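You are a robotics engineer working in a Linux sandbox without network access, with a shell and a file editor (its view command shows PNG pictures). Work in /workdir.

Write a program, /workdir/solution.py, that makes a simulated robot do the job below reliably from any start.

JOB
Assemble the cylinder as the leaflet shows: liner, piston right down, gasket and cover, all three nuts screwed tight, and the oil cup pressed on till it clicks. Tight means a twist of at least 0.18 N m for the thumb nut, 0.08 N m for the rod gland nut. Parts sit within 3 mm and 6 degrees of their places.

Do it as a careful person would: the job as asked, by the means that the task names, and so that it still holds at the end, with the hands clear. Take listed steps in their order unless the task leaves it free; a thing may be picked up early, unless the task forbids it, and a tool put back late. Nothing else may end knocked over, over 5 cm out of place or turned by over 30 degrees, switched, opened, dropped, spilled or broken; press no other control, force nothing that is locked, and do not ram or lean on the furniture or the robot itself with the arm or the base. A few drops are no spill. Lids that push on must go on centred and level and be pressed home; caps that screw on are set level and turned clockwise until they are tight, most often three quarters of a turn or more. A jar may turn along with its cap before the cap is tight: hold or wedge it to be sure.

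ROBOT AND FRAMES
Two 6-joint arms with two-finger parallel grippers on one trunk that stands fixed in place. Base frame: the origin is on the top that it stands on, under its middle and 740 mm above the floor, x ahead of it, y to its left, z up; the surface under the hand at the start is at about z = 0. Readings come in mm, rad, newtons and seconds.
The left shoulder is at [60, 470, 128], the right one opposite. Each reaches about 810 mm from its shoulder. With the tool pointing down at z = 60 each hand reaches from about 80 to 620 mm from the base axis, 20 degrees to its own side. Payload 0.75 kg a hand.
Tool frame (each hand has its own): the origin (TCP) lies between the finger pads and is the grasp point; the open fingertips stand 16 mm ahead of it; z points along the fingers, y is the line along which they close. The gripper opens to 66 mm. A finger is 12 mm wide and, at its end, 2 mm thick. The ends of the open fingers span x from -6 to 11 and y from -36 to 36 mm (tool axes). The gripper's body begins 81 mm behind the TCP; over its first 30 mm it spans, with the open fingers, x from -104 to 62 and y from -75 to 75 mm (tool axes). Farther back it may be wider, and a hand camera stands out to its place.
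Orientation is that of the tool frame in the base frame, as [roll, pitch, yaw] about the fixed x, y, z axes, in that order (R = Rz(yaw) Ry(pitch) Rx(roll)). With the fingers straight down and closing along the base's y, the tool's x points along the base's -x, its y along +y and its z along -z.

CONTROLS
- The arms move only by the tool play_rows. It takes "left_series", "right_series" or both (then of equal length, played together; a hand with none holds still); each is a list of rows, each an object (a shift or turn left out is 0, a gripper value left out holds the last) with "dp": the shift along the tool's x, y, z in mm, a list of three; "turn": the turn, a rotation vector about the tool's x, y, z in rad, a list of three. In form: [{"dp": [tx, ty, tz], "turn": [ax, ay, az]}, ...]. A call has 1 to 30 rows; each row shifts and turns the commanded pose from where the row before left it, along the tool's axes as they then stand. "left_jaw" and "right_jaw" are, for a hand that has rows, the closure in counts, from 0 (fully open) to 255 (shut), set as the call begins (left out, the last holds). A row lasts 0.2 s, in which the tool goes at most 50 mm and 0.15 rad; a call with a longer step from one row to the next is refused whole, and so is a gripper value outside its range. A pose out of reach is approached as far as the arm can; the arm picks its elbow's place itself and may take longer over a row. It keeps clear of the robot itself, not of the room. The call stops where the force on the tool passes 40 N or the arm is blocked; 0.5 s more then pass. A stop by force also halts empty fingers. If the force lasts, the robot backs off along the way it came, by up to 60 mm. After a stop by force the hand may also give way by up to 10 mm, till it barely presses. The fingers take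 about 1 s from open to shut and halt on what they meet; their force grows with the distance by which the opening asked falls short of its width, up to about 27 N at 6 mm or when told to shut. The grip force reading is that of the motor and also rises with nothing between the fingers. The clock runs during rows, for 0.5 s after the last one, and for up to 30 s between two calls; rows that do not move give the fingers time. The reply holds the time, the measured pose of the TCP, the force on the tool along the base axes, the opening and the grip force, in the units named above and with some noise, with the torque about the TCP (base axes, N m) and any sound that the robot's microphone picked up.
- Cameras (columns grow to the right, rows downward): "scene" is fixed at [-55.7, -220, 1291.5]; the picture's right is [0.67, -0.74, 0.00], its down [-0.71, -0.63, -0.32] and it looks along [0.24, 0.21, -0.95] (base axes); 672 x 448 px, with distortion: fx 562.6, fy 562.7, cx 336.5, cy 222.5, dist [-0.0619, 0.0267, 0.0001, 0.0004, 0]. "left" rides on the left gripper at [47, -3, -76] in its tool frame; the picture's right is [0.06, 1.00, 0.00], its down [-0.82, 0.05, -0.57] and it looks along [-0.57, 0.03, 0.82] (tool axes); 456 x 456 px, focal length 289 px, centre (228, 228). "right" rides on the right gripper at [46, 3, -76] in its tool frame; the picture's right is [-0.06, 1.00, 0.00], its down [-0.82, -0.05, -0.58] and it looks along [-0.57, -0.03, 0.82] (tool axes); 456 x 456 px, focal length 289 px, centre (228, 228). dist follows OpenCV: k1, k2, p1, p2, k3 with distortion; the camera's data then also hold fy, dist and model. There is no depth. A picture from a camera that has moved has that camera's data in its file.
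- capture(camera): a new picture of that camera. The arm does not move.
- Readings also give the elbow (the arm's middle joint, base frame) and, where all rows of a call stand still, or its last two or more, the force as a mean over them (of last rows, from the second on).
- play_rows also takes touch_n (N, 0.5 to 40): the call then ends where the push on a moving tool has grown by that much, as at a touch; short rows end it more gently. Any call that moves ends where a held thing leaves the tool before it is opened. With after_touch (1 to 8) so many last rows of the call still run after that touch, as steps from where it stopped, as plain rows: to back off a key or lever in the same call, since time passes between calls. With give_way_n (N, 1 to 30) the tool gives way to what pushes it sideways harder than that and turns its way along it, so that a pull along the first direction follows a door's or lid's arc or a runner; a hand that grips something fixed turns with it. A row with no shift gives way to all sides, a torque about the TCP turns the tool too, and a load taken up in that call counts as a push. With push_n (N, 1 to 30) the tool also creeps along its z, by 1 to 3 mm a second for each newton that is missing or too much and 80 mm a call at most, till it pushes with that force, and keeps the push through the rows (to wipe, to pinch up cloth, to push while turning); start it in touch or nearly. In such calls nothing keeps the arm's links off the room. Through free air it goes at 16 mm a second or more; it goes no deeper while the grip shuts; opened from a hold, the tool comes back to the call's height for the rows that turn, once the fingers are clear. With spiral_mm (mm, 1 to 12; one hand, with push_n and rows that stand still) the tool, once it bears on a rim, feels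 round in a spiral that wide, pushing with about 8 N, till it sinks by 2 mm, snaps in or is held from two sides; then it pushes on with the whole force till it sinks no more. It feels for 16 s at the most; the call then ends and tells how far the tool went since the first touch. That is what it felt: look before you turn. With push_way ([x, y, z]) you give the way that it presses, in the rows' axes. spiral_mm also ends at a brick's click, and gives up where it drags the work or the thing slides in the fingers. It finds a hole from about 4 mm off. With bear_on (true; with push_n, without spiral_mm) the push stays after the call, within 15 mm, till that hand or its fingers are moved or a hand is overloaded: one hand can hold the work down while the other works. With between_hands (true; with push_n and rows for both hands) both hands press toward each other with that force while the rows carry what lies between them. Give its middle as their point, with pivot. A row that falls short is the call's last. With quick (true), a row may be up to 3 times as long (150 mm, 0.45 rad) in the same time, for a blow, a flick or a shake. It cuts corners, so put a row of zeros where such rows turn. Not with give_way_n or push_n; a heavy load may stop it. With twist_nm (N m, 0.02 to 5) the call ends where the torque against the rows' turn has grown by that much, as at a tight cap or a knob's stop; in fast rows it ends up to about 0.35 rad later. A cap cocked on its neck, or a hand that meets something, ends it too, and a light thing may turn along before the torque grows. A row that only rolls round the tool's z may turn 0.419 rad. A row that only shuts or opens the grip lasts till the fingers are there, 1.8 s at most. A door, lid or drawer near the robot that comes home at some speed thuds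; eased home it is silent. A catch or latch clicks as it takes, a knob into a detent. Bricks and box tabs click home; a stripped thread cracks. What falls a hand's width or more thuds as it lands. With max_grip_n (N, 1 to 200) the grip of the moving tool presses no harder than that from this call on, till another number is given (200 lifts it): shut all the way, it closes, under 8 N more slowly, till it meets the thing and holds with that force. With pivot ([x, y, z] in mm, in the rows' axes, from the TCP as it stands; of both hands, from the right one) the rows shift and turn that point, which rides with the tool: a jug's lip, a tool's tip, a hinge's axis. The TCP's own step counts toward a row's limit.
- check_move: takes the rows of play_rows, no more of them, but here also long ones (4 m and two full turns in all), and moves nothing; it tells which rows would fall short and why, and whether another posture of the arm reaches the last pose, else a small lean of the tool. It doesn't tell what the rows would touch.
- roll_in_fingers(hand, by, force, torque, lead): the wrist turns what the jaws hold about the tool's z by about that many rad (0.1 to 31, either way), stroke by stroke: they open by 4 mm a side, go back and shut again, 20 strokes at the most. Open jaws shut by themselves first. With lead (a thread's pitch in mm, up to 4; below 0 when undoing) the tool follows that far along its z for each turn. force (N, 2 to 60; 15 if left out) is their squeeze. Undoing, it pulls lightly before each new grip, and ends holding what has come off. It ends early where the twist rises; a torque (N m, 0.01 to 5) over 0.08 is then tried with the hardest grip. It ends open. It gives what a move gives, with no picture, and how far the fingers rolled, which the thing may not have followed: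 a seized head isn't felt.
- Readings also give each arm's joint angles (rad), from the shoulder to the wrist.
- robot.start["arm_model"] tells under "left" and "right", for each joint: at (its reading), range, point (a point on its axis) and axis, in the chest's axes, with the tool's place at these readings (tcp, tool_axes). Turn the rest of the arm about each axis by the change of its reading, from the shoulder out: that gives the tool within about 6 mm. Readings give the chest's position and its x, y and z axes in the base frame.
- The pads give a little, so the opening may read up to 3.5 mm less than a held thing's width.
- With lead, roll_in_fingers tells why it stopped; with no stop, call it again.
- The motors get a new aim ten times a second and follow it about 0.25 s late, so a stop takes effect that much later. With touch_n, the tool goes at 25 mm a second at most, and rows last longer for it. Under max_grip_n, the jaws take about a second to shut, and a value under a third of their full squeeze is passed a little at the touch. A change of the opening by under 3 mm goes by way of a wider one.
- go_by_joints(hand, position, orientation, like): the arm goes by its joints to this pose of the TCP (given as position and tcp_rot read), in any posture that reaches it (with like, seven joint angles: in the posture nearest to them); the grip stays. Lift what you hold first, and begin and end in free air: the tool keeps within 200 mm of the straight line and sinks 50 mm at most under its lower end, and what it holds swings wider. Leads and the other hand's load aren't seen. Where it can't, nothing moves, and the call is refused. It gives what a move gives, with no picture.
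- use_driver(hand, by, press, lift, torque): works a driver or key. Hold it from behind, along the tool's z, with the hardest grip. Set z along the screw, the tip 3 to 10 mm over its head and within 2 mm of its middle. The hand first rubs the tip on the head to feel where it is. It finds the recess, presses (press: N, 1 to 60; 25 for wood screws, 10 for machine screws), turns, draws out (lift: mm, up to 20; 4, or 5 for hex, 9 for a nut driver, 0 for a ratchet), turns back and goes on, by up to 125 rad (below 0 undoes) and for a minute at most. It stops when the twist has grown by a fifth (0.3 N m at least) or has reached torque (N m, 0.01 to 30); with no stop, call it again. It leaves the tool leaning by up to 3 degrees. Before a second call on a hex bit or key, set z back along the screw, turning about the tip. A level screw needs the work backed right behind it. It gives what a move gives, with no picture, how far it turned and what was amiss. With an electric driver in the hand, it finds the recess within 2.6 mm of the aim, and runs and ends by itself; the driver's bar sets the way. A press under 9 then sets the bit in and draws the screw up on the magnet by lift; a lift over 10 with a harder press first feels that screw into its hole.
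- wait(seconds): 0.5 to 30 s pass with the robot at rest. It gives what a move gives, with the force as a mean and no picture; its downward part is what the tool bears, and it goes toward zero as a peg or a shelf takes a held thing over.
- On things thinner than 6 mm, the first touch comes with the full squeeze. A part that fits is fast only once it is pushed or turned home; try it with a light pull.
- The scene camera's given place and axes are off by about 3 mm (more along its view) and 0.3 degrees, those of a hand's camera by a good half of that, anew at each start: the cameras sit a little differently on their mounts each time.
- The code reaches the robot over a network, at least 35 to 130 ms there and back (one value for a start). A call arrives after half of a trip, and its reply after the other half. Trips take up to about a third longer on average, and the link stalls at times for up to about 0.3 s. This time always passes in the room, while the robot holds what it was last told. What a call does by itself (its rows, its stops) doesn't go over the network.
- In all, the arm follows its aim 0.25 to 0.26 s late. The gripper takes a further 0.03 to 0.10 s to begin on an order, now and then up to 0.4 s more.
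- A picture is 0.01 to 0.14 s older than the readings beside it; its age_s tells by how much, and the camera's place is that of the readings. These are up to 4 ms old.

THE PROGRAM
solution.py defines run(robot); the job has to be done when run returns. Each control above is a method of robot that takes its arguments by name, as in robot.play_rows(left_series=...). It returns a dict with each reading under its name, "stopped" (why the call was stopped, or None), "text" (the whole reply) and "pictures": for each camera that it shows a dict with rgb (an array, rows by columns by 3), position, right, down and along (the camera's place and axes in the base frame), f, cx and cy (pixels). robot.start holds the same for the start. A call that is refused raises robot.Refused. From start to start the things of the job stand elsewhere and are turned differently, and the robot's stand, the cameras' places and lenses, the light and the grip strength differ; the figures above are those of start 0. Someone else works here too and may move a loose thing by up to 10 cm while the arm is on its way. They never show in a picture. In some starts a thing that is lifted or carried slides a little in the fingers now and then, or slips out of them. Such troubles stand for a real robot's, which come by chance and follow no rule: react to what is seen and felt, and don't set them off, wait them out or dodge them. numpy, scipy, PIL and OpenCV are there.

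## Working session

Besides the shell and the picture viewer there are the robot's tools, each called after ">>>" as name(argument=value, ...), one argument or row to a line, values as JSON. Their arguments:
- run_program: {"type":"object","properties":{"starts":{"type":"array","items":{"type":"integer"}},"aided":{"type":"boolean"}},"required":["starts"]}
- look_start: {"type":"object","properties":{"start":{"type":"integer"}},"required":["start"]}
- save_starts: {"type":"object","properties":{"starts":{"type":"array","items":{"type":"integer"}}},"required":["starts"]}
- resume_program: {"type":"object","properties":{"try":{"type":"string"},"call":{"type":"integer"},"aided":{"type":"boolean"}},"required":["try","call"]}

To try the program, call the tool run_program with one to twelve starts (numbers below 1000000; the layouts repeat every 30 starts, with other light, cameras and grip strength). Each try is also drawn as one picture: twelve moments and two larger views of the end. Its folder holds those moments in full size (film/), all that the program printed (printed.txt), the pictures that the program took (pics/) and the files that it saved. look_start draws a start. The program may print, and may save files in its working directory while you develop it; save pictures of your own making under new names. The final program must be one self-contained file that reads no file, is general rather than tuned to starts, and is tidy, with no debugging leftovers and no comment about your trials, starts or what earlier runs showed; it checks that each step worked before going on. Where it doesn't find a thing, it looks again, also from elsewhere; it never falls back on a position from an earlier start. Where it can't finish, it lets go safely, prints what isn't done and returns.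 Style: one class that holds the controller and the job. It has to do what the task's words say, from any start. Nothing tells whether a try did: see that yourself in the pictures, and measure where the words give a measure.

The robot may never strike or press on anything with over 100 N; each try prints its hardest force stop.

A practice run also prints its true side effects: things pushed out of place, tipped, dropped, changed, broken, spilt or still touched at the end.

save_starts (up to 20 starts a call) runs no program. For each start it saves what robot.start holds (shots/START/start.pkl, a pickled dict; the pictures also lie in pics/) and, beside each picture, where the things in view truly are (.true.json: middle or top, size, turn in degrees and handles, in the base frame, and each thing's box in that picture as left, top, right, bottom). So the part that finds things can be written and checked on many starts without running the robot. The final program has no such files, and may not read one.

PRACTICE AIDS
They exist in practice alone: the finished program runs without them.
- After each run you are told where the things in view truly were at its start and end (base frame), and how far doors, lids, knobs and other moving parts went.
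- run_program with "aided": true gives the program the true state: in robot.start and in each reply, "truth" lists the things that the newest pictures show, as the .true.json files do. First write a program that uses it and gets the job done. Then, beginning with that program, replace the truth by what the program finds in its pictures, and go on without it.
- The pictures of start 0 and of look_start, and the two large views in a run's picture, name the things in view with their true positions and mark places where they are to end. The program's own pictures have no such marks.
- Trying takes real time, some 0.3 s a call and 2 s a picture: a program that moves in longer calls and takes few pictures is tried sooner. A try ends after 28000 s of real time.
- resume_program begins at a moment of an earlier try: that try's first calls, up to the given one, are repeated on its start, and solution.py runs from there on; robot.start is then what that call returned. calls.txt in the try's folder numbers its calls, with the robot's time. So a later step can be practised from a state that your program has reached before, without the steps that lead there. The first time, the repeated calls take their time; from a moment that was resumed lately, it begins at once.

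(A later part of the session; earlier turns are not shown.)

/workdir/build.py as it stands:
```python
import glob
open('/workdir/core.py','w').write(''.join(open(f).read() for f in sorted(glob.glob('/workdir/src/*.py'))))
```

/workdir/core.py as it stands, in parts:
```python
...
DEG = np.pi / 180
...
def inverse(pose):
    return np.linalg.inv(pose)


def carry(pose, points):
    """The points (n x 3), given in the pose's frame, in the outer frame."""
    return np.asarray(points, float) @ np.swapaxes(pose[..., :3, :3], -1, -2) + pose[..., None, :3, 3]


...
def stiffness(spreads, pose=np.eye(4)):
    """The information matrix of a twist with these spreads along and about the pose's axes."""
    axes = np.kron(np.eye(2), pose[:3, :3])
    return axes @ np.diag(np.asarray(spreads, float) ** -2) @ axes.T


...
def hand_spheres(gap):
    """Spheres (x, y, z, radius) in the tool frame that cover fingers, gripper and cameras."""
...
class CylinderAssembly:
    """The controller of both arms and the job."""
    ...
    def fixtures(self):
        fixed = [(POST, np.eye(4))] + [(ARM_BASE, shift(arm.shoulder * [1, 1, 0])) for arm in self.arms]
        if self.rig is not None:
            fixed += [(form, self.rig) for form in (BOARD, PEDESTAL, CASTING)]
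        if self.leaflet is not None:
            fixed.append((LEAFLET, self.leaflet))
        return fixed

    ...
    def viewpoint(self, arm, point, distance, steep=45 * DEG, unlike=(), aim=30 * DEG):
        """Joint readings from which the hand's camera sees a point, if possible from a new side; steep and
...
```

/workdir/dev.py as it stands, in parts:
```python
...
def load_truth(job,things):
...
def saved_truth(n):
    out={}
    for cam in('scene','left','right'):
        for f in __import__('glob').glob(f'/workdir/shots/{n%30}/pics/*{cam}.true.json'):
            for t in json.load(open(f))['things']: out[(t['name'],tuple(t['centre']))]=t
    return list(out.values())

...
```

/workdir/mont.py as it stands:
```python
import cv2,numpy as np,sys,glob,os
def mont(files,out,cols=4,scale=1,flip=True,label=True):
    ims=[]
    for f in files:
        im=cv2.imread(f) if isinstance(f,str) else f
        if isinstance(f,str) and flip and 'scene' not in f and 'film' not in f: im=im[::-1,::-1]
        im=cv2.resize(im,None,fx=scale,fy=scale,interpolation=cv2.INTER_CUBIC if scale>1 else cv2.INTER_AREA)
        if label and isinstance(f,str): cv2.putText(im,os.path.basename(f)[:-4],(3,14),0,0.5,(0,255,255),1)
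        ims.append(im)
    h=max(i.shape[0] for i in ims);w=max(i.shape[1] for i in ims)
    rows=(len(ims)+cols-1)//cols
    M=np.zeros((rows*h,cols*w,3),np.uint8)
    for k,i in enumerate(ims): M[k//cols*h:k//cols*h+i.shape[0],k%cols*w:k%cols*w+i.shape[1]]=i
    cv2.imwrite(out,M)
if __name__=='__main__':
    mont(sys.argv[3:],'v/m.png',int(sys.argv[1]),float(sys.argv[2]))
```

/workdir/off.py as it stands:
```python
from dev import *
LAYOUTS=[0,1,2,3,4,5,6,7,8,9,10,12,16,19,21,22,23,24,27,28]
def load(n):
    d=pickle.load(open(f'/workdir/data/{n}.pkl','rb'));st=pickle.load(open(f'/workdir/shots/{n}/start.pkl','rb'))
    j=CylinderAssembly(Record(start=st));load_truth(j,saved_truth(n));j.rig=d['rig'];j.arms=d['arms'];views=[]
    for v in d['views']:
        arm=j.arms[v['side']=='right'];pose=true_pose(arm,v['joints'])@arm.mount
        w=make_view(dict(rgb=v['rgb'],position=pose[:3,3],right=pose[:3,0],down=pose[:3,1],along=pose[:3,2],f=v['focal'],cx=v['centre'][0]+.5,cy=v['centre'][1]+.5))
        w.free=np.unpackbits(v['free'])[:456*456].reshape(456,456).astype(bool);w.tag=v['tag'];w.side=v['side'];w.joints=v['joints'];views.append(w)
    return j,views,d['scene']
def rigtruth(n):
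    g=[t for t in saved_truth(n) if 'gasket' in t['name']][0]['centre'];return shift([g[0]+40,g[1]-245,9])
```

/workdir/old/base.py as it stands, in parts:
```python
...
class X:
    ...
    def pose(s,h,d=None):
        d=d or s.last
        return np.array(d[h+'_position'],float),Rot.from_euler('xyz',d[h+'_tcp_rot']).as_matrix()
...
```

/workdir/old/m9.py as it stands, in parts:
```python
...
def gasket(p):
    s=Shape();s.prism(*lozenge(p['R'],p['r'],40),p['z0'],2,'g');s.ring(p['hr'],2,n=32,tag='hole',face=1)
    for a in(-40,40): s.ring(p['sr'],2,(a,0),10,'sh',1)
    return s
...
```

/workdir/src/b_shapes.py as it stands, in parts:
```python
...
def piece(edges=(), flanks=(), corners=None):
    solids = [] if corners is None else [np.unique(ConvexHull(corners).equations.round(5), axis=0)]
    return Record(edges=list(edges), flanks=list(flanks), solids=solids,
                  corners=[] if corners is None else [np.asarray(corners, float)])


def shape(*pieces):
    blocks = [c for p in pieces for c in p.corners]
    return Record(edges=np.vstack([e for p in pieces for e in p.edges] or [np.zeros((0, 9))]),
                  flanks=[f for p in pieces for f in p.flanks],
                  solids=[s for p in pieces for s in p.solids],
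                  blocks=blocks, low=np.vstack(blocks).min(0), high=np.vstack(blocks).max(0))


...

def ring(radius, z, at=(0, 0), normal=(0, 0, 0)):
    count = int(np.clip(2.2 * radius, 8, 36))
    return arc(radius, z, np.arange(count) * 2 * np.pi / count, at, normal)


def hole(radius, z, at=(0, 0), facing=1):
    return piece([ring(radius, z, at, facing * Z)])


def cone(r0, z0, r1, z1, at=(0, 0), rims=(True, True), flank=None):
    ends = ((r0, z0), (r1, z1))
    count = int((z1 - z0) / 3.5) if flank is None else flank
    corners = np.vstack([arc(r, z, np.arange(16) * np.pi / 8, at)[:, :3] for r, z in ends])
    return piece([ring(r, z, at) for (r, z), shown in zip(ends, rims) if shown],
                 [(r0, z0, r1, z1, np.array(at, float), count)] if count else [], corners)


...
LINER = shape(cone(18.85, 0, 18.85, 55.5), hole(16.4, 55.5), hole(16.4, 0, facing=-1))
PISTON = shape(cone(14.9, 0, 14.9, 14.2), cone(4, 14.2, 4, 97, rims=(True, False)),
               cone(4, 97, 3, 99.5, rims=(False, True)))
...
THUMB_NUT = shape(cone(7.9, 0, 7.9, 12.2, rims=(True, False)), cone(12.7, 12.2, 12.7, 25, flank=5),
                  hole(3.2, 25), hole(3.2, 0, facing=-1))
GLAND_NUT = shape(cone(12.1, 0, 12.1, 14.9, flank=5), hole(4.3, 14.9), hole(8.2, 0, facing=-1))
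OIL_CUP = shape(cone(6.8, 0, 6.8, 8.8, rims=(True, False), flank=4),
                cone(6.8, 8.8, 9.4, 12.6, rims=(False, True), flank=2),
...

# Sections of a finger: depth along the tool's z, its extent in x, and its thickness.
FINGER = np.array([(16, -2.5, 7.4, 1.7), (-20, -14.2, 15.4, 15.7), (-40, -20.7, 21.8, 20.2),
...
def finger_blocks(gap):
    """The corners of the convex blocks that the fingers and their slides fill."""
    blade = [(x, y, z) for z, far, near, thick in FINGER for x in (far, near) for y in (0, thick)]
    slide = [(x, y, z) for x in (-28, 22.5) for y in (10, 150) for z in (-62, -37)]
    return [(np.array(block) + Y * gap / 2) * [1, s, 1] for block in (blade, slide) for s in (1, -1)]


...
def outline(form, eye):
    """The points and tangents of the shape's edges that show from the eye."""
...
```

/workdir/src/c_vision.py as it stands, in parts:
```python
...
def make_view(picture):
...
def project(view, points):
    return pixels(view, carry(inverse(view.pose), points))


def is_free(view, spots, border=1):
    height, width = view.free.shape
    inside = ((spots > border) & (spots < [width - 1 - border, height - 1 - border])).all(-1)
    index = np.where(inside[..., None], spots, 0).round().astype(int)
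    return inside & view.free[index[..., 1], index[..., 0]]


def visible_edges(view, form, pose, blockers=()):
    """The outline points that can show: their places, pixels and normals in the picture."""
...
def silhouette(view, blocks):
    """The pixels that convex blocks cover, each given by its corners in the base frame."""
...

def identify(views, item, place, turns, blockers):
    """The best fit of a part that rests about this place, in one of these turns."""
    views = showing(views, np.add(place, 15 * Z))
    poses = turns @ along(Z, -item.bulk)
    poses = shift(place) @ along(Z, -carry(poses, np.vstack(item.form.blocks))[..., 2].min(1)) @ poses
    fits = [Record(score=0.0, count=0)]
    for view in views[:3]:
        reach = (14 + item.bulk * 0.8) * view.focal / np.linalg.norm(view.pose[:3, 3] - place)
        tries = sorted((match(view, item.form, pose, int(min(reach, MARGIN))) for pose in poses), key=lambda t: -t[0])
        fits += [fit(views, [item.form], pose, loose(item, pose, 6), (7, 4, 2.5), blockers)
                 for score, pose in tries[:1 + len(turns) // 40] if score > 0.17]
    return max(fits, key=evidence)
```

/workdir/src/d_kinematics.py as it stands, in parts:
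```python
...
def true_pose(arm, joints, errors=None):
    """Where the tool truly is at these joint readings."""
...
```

View /workdir/v/m.png

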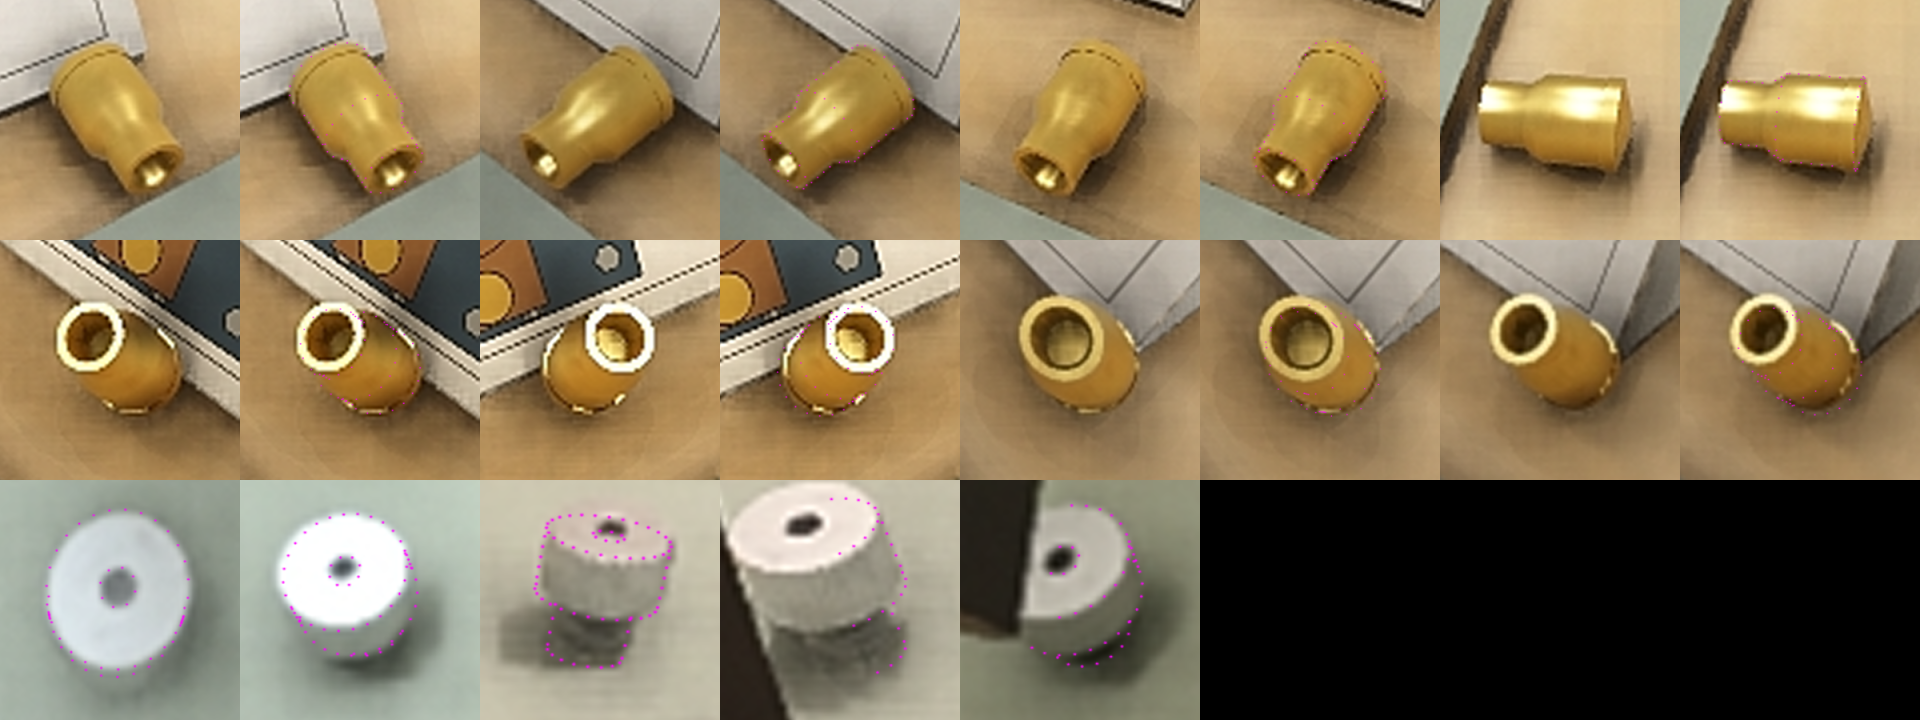

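```bash
cd /workdir && python3 - <<'E'
p='src/b_shapes.py';s=open(p).read()
a=s.index("OIL_CUP = ");b=s.index("# Sections of a finger")
s=s[:a]+'''OIL_CUP = shape(cone(6.8, 0, 6.8, 8.8, rims=(True, False), flank=4), hole(4.9, 0, facing=-1),
                cone(6.8, 8.8, 9.4, 12.6, rims=(False, False), flank=2), shoulder(9.4, 12.6, 0.68),
                cone(9.4, 12.6, 9.4, 26, rims=(False, False), flank=6),
                cone(9.96, 26, 9.96, 28.8, rims=(False, True)),
                cone(9.96, 28.8, 3, 31, rims=(False, False)))

'''+s[b:]
s=s.replace("def cone(",'''def shoulder(radius, z, slope):
    """A blunt ring where a taper meets a cylinder, which shows only as part of the outline."""
    inward = -ring(1, 0, count=20)[:, :3]
    return piece([ring(radius, z, normal=inward + rise * Z, count=20) for rise in (0, slope)])


def cone(''')
s=s.replace('''def ring(radius, z, at=(0, 0), normal=(0, 0, 0)):
    count = int(np.clip(2.2 * radius, 8, 36))''','''def ring(radius, z, at=(0, 0), normal=(0, 0, 0), count=None):
    count = count or int(np.clip(2.2 * radius, 8, 36))''')
open(p,'w').write(s)
p='src/c_vision.py';s=open(p).read()
s=s.replace('''    return max(fits, key=evidence)
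''','''    return max([found for found in fits if found.count == 0 or colour_suits(views[:3], item, found.pose)], key=evidence)
''').replace("def identify(",'''def colour_suits(views, item, pose):
    """Tells steel from brass, copper and the red gasket."""
    blocks = [carry(pose, block) for block in item.form.blocks]
    rgb = np.vstack([view.rgb[view.free & (silhouette(view, blocks) > 0)] for view in views]).astype(float)
    warmth = np.median((rgb[:, 0] - rgb[:, 2]) / (rgb[:, 0] + rgb[:, 2] + 20)) if len(rgb) else 0
    return warmth < 0.22 if item.form in (LINER, THUMB_NUT) else warmth > 0.16 or item.form is PISTON


def identify(''').replace("item.form in (LINER, THUMB_NUT)",'item.name in ("liner", "thumb nut")')
open(p,'w').write(s)
E
python3 build.py; cat > t9.py <<'E'
from off import *
designs={'A':[((50,170),340,20,15),((50,240),340,20,15)],'B':[((20,200),380,15,12),((70,220),380,15,12)],'C':[((0,200),340,20,15),((100,200),340,25,15),((30,280),340,20,15)],
'D':[((10,210),340,20,15),((110,190),340,25,18)],'E':[((-10,170),320,20,15),((110,170),320,25,18),((40,270),320,20,15)]}
res={k:[] for k in designs}
for n in range(30):
    st=pickle.load(open(f'shots/{n}/start.pkl','rb'));j=CylinderAssembly(Record(start=st));load_truth(j,saved_truth(n));j.rig=rigtruth(n)
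    pts=[np.array(p.truth['centre']) for p in j.parts if p.pose is not None]
    for p in j.parts: p.pose=None
    j.floor=110;base=make_view(st['pictures']['left']);base.pose=j.arms[0].mount;base.free=cv2.dilate(silhouette(base,finger_blocks(66)),np.ones((5,5)))==0
    def shots(arm,plan):
        out=[];e=[]
        for p,d,s,a in plan:
            q=j.viewpoint(arm,carry(j.rig,[p])[0],d,s*DEG,e,a*DEG)
            if q is not None: pose=true_pose(arm,q)@arm.mount;e.append(pose[:3,3]);out.append(Record(**{**vars(base),'pose':pose}))
        return out
    cal=[v for a in j.arms for v in shots(a,[((0,0,40),260,45,30),((0,0,40),210,45,30),((0,0,40),210,45,30)])]
    for k,D in designs.items():
        vs=cal+[v for a in j.arms for v in shots(a,[((p[0],p[1]*np.sign(a.shoulder[1]),0),d,s,m) for p,d,s,m in D])]
        res[k]+=[sum(is_free(v,project(v,c+15*np.vstack([np.eye(3),-np.eye(3)]))).all() and np.linalg.norm(v.pose[:3,3]-c)<430 for v in vs) for c in pts]
for k,v in res.items(): print(k,np.bincount(v))
E
python3 t9.py
```

```text
A [ 1 41 71 33 30 29 23 11  1]
B [ 1 13 84 56 30 28 25  3]
C [ 0  3 24 83 54 31 28 12  4  1]
D [ 1 21 80 46 36 31 18  6  1]
E [ 0  4 32 77 52 31 25 15  3  1]
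```

```bash
cd /workdir && cat > t8.py <<'E'
from off import *
import mont
ims=[]
def show(v,arm,q,gap=66,r=150):
    T=true_pose(arm,q);sp=hand_spheres(gap);c=carry(T,[[0,0,-85]])[0];S=6
    im=cv2.resize(v.rgb[...,::-1],None,fx=S,fy=S,interpolation=cv2.INTER_CUBIC);im=(255*(im/255.)**.55).astype(np.uint8)
    for p,rad in zip(carry(T,sp[:,:3]),sp[:,3]):
        u=(project(v,[p])[0]+.5)*S;d=carry(inverse(v.pose),[p])[0,2];cv2.circle(im,tuple(u.astype(int)),max(1,int(rad*v.focal/d*S)),(0,255,0),1)
    for f,p in j.fixtures()[:3]:
        for u in visible_edges(v,f,p)[1]: cv2.circle(im,tuple(((u+.5)*S).astype(int)),2,(255,0,255),-1)
    u=(project(v,[c])[0]*S).astype(int);rr=int(r*v.focal/carry(inverse(v.pose),[c])[0,2]*S);im=np.pad(im,((2000,2000),(2000,2000),(0,0)))
    return cv2.resize(im[u[1]+2000-rr:u[1]+2000+rr,u[0]+2000-rr:u[0]+2000+rr],(500,500),interpolation=cv2.INTER_AREA)
for n in (21,22,3,0):
    j,views,sc=load(n);st=pickle.load(open(f'shots/{n}/start.pkl','rb'));j0=CylinderAssembly(Record(start=st))
    v=make_view(st['pictures']['scene']);f=fit([v],[CASTING,BOARD],j.rig,stiffness([8,8,8,.01,.01,.01]),(8,5,3,2));v.pose=j.rig@inverse(f.pose)@v.pose
    ims+=[show(v,j.arms[k],j0.arms[k].joints) for k in(0,1)]
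mont.mont(ims,'v/m.png',4,1)
E
python3 t8.py
```

```text
(no output)
```

View /workdir/v/m.png

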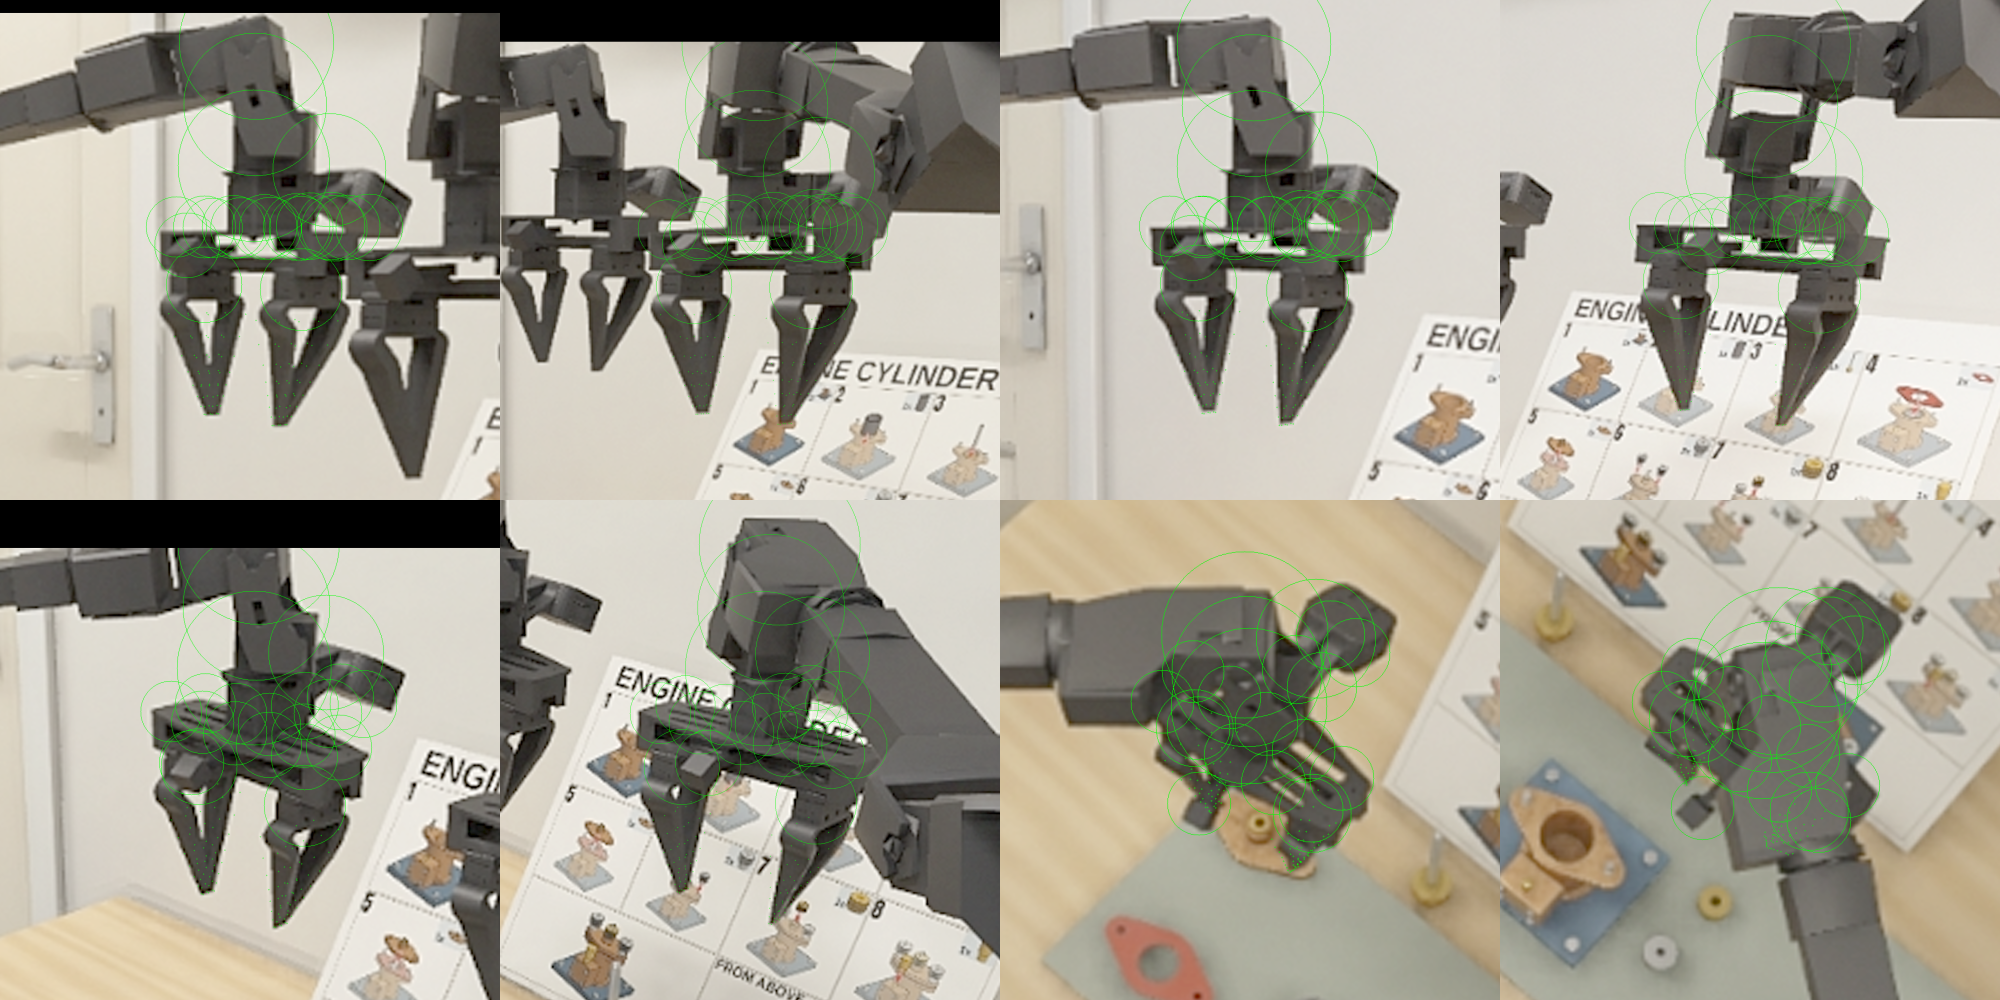

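```bash
cd /workdir && wc -l src/*.py && cat build.py && cat src/a_geometry.py src/b_shapes.py
```

```text
   92 src/a_geometry.py
  186 src/b_shapes.py
  265 src/c_vision.py
  108 src/d_kinematics.py
   45 src/e_parts.py
  187 src/f_moving.py
   89 src/g_looking.py
   68 src/h_planning.py
   58 src/i_handling.py
 1098 total
import glob
open('/workdir/core.py','w').write(''.join(open(f).read() for f in sorted(glob.glob('/workdir/src/*.py'))))
"""Assembles the model engine cylinder: liner, piston, gasket, cover, three nuts and oil cup.

Every thing is found by fitting its outline to the edges in the pictures. The casting and its
board serve as a gauge, against which each arm's readings are corrected as the work goes on.
Lengths are in mm, angles in rad; a pose is a 4 x 4 matrix, a twist is a shift and a turn.
"""
import itertools
from types import SimpleNamespace as Record

import cv2
import numpy as np
from scipy.sparse.csgraph import dijkstra
from scipy.spatial import ConvexHull
from scipy.spatial.transform import Rotation

X, Y, Z = np.eye(3)
DEG = np.pi / 180


# ---------------------------------------------------------------------------- poses

def unit(v):
    v = np.asarray(v, float)
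    return v / np.maximum(np.linalg.norm(v, axis=-1, keepdims=True), 1e-12)


def shift(by):
    by = np.asarray(by, float)
    pose = np.tile(np.eye(4), by.shape[:-1] + (1, 1))
    pose[..., :3, 3] = by
    return pose


def turn(vector):
    vector = np.asarray(vector, float)
    pose = shift(np.zeros_like(vector))
    matrices = Rotation.from_rotvec(vector.reshape(-1, 3)).as_matrix()
    pose[..., :3, :3] = matrices.reshape(vector.shape + (3,))
    return pose


def about(axis, angle):
    return turn(np.multiply.outer(angle, axis))


def along(axis, length):
    return shift(np.multiply.outer(length, axis))


def inverse(pose):
    return np.linalg.inv(pose)


def carry(pose, points):
    """The points (n x 3), given in the pose's frame, in the outer frame."""
    return np.asarray(points, float) @ np.swapaxes(pose[..., :3, :3], -1, -2) + pose[..., None, :3, 3]


def twist(start, end):
    """The shift and the turn, both in the outer frame's axes, that lead from start to end."""
    relative = end[..., :3, :3] @ np.swapaxes(start[..., :3, :3], -1, -2)
    vector = Rotation.from_matrix(relative.reshape(-1, 3, 3)).as_rotvec()
    return np.concatenate([end[..., :3, 3] - start[..., :3, 3], vector.reshape(relative.shape[:-1])], -1)


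def twisted(pose, by):
    moved = turn(by[..., 3:]) @ pose
    moved[..., :3, 3] = pose[:3, 3] + by[..., :3]
    return moved


def swing(start, end):
    """The shortest turn that takes one direction into another."""
    axis = np.cross(start, end)
    if np.linalg.norm(axis) < 1e-9:
        axis = np.cross(start, X if abs(start[0]) < 0.9 else Y)
    return about(unit(axis), np.arccos(np.clip(np.dot(start, end), -1, 1)))


def tilt(pose):
    return np.arccos(np.clip(pose[..., 2, 2], -1, 1))


def stiffness(spreads, pose=np.eye(4)):
    """The information matrix of a twist with these spreads along and about the pose's axes."""
    axes = np.kron(np.eye(2), pose[:3, :3])
    return axes @ np.diag(np.asarray(spreads, float) ** -2) @ axes.T


DOWN = about(Y, np.pi)


# ---------------------------------------------------------------------------- shapes
# A shape has edge points (place, tangent and the normal of the face that must be in view), round
# flanks whose outline depends on the eye, and convex solids (planes) that hide and obstruct.

def piece(edges=(), flanks=(), corners=None):
    solids = [] if corners is None else [np.unique(ConvexHull(corners).equations.round(5), axis=0)]
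    return Record(edges=list(edges), flanks=list(flanks), solids=solids,
                  corners=[] if corners is None else [np.asarray(corners, float)])


def shape(*pieces):
    blocks = [c for p in pieces for c in p.corners]
    return Record(edges=np.vstack([e for p in pieces for e in p.edges] or [np.zeros((0, 9))]),
                  flanks=[f for p in pieces for f in p.flanks],
                  solids=[s for p in pieces for s in p.solids],
                  blocks=blocks, low=np.vstack(blocks).min(0), high=np.vstack(blocks).max(0))


def edge(points, tangents, normal=(0, 0, 0)):
    return np.hstack(np.broadcast_arrays(points, unit(tangents), np.asarray(normal, float)))


def line(start, end, count, normal=(0, 0, 0)):
    return edge(np.linspace(start, end, count + 2)[1:-1], np.subtract(end, start), normal)


def arc(radius, z, angles, at=(0, 0), normal=(0, 0, 0)):
    out = np.c_[np.cos(angles), np.sin(angles), 0 * angles]
    return edge(radius * out + [*at, z], np.cross(Z, out), normal)


def ring(radius, z, at=(0, 0), normal=(0, 0, 0), count=None):
    count = count or int(np.clip(2.2 * radius, 8, 36))
    return arc(radius, z, np.arange(count) * 2 * np.pi / count, at, normal)


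def hole(radius, z, at=(0, 0), facing=1):
    return piece([ring(radius, z, at, facing * Z)])


def shoulder(radius, z, slope):
    """A blunt ring where a taper meets a cylinder, which shows only as part of the outline."""
    inward = -ring(1, 0, count=20)[:, :3]
    return piece([ring(radius, z, normal=inward + rise * Z, count=20) for rise in (0, slope)])


def cone(r0, z0, r1, z1, at=(0, 0), rims=(True, True), flank=None):
    ends = ((r0, z0), (r1, z1))
    count = int((z1 - z0) / 3.5) if flank is None else flank
    corners = np.vstack([arc(r, z, np.arange(16) * np.pi / 8, at)[:, :3] for r, z in ends])
    return piece([ring(r, z, at) for (r, z), shown in zip(ends, rims) if shown],
                 [(r0, z0, r1, z1, np.array(at, float), count)] if count else [], corners)


def box(x0, x1, y0, y1, z0, z1, pitch=8, uprights=0, rims=(True, True)):
    plan = [(x0, y0), (x1, y0), (x1, y1), (x0, y1)]
    edges = [line((*a, z), (*b, z), int(np.linalg.norm(np.subtract(a, b)) / pitch))
             for a, b in zip(plan, plan[1:] + plan[:1]) for z, shown in zip((z0, z1), rims) if shown]
    edges += [line((*a, z0), (*a, z1), uprights) for a in plan if uprights]
    return piece(edges, corners=[(*a, z) for a in plan for z in (z0, z1)])


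def lozenge(z0, z1, rims=(True, True), waist=28.0, ear=12.0, span=40.0):
    """The outline that flange, gasket and cover share, long along y."""
    side = np.arcsin((waist - ear) / span)
    levels = []
    for z in (z0, z1):
        half = [arc(waist, z, np.linspace(-side, side, 6)),
                arc(ear, z, np.linspace(side, np.pi - side, 7), (0, span))]
        half += [line(half[0][-1, :3] * [s, 1, 1], half[1][0, :3] * [s, 1, 1], 7) for s in (1, -1)]
        half = np.vstack(half)
        levels.append(np.vstack([half, half * np.tile([-1, -1, 1], 3)]))
    return piece([level for level, shown in zip(levels, rims) if shown], corners=np.vstack(levels)[:, :3])


STUDS = ((0, 40), (0, -40))
NIPPLE = (-42.8, 0)
BOARD_TOP = 9.0
BOARD = shape(box(-95, 125, -320.2, 320.2, -BOARD_TOP, 0, pitch=11, rims=(False, True)))
PEDESTAL = shape(box(-60, -20, 205, 285, 0, 12, rims=(False, False)))
CASTING = shape(
    box(-57.7, 57.7, -61.6, 61.6, 0, 9.9, pitch=7),
    *[cone(4.95, 9.9, 4.95, 14.9, (x, y), (False, True), 0) for x in (-46, 46) for y in (-50, 50)],
    cone(33, 9.9, 33, 14, flank=0),
    cone(26.8, 14, 26.8, 62.5, rims=(False, False), flank=8),
    lozenge(62.5, 70.1), hole(20.55, 70.1),
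    *[cone(2.65, 70.1, 2.65, 87.2, at) for at in STUDS],
    box(-53.2, -15, -21.3, 21.3, 9.9, 47.3, pitch=6, uprights=4),
    cone(3.4, 47.3, 3.4, 56.9, NIPPLE))
POST = shape(cone(48, 0, 48, 70), cone(28, 0, 28, 700))
ARM_BASE = shape(cone(108, 0, 108, 20), cone(60, 0, 60, 110))
# The leaflet's frame lies under the middle of its lower edge; the sheet leans back along x.
LEAFLET = shape(piece([*[line((x, -210.4, z), (x, 210.4, z), 40) for x, z in ((0.5, 5.8), (150.5, 266))],
                       *[line((0.5, y, 5.8), (150.5, y, 266), 30) for y in (-210.4, 210.4)]],
                      corners=[(x, y, z) for y in (-210.4, 210.4) for x, z in ((1, 0), (0.5, 5.8), (150.5, 266), (193, 0))]))

LINER = shape(cone(18.85, 0, 18.85, 55.5), hole(16.4, 55.5), hole(16.4, 0, facing=-1))
PISTON = shape(cone(14.9, 0, 14.9, 14.2), cone(4, 14.2, 4, 97, rims=(True, False)),
               cone(4, 97, 3, 99.5, rims=(False, True)))
GASKET = shape(lozenge(0, 2), *[hole(r, z, at, facing) for z, facing in ((0, -1), (2, 1))
                                for r, at in ((16, (0, 0)), (3.4, STUDS[0]), (3.4, STUDS[1]))])
COVER = shape(lozenge(0, 6.7), cone(10.8, 6.7, 10.8, 17.05), cone(7.75, 17.05, 7.75, 24.8), hole(4.3, 24.8),
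              *[hole(3.35, z, at, facing) for at in STUDS for z, facing in ((0, -1), (6.7, 1))])
THUMB_NUT = shape(cone(7.9, 0, 7.9, 12.2, rims=(True, False)), cone(12.7, 12.2, 12.7, 25, flank=5),
                  hole(3.2, 25), hole(3.2, 0, facing=-1))
GLAND_NUT = shape(cone(12.1, 0, 12.1, 14.9, flank=5), hole(4.3, 14.9), hole(8.2, 0, facing=-1))
OIL_CUP = shape(cone(6.8, 0, 6.8, 8.8, rims=(True, False), flank=4), hole(4.9, 0, facing=-1),
                cone(6.8, 8.8, 9.4, 12.6, rims=(False, False), flank=2), shoulder(9.4, 12.6, 0.68),
                cone(9.4, 12.6, 9.4, 26, rims=(False, False), flank=6),
                cone(9.96, 26, 9.96, 28.8, rims=(False, True)),
                cone(9.96, 28.8, 3, 31, rims=(False, False)))

# Sections of a finger: depth along the tool's z, its extent in x, and its thickness.
FINGER = np.array([(16, -2.5, 7.4, 1.7), (-20, -14.2, 15.4, 15.7), (-40, -20.7, 21.8, 20.2),
                   (-62, -28, 22, 24)])
FINGERTIP = FINGER[0, 0]
FULL_GAP = 66.0


def finger_edges(gap):
    """The fingers' edges that their own camera sees against the scene."""
    lines = [((-2.5, 0, 16), (-20.7, 5, -40), 30), ((-2.5, 0, 16), (7.4, 0, 16), 8),
             ((7.4, 1.66, 16), (15.4, 15.7, -20), 24)]
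    edges = [line((a[0], s * (gap / 2 + a[1]), a[2]), (b[0], s * (gap / 2 + b[1]), b[2]), count)
             for s in (1, -1) for a, b, count in lines]
    return shape(Record(edges=edges, flanks=[], solids=[], corners=[e[:, :3] for e in edges]))


def finger_blocks(gap):
    """The corners of the convex blocks that the fingers and their slides fill."""
    blade = [(x, y, z) for z, far, near, thick in FINGER for x in (far, near) for y in (0, thick)]
    slide = [(x, y, z) for x in (-28, 22.5) for y in (10, 150) for z in (-62, -37)]
    return [(np.array(block) + Y * gap / 2) * [1, s, 1] for block in (blade, slide) for s in (1, -1)]


def hand_spheres(gap):
    """Spheres (x, y, z, radius) in the tool frame that cover fingers, gripper and cameras."""
    spheres = []
    for z in (16, 11, 5, -2, -10, -20, -32, -46):
        far, near, thick = (np.interp(-z, -FINGER[:, 0], FINGER[:, k]) for k in (1, 2, 3))
        spheres += [(x, s * (gap / 2 + y), z, 0) for s in (1, -1) for y in (0, thick)
                    for x in np.linspace(far, near, 3 if z > 0 else 4)]
    spheres += [(0, s * (gap / 2 + 14), -64, 24) for s in (1, -1)]
    spheres += [(x, y, -99, 19) for x in (-14, 14) for y in (-58, -29, 0, 29, 58)]
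    spheres += [(x, y, -101, 21) for x in (-86, -54) for y in (-10, 10)]
    spheres += [(48, 0, -88, 19), (-60, 0, -135, 35), (0, 0, -135, 45), (0, 0, -170, 42), (0, 0, -205, 45)]
    return np.array(spheres, float)


def depth_outside(form, pose, points):
    """How far the points lie outside the shape; a lower bound, and below 0 inside."""
    local = carry(inverse(pose), points)
    distance = np.maximum(form.low - local, local - form.high).max(1)
    near = distance < 60
    distance[near] = np.maximum(distance[near], np.min(
        [(local[near] @ s[:, :3].T + s[:, 3]).max(1) for s in form.solids], axis=0))
    return distance


def hidden(form, points, eye):
    """Which of the points the shape hides from the eye, all in the shape's frame."""
    result = np.zeros(len(points), bool)
    for solid in form.solids:
        room = -0.3 - solid[:, 3] - points @ solid[:, :3].T
        rate = (eye - points) @ solid[:, :3].T
        meets = room / np.where(rate == 0, 1e-12, rate)
        result |= (np.where(rate < 0, meets, 0).max(1).clip(0) < np.where(rate >= 0, meets, 1).min(1).clip(None, 1))
    return result


def outline(form, eye):
    """The points and tangents of the shape's edges that show from the eye."""
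    edges = [form.edges]
    for r0, z0, r1, z1, at, count in form.flanks:
        toward, slope = eye[:2] - at, (r1 - r0) / (z1 - z0)
        cosine = (r0 + slope * (eye[2] - z0)) / max(np.hypot(*toward), 1e-6)
        if abs(cosine) < 1:
            for angle in np.arctan2(toward[1], toward[0]) + np.arccos(cosine) * np.array([1, -1]):
                out = np.array([np.cos(angle), np.sin(angle)])
                edges.append(line((*(at + r0 * out), z0), (*(at + r1 * out), z1), count))
    edges = np.vstack(edges)
    edges = edges[((eye - edges[:, :3]) * edges[:, 6:]).sum(1) >= 0]
    edges = edges[~hidden(form, edges[:, :3], eye)]
    return edges[:, :3], edges[:, 3:6]
```

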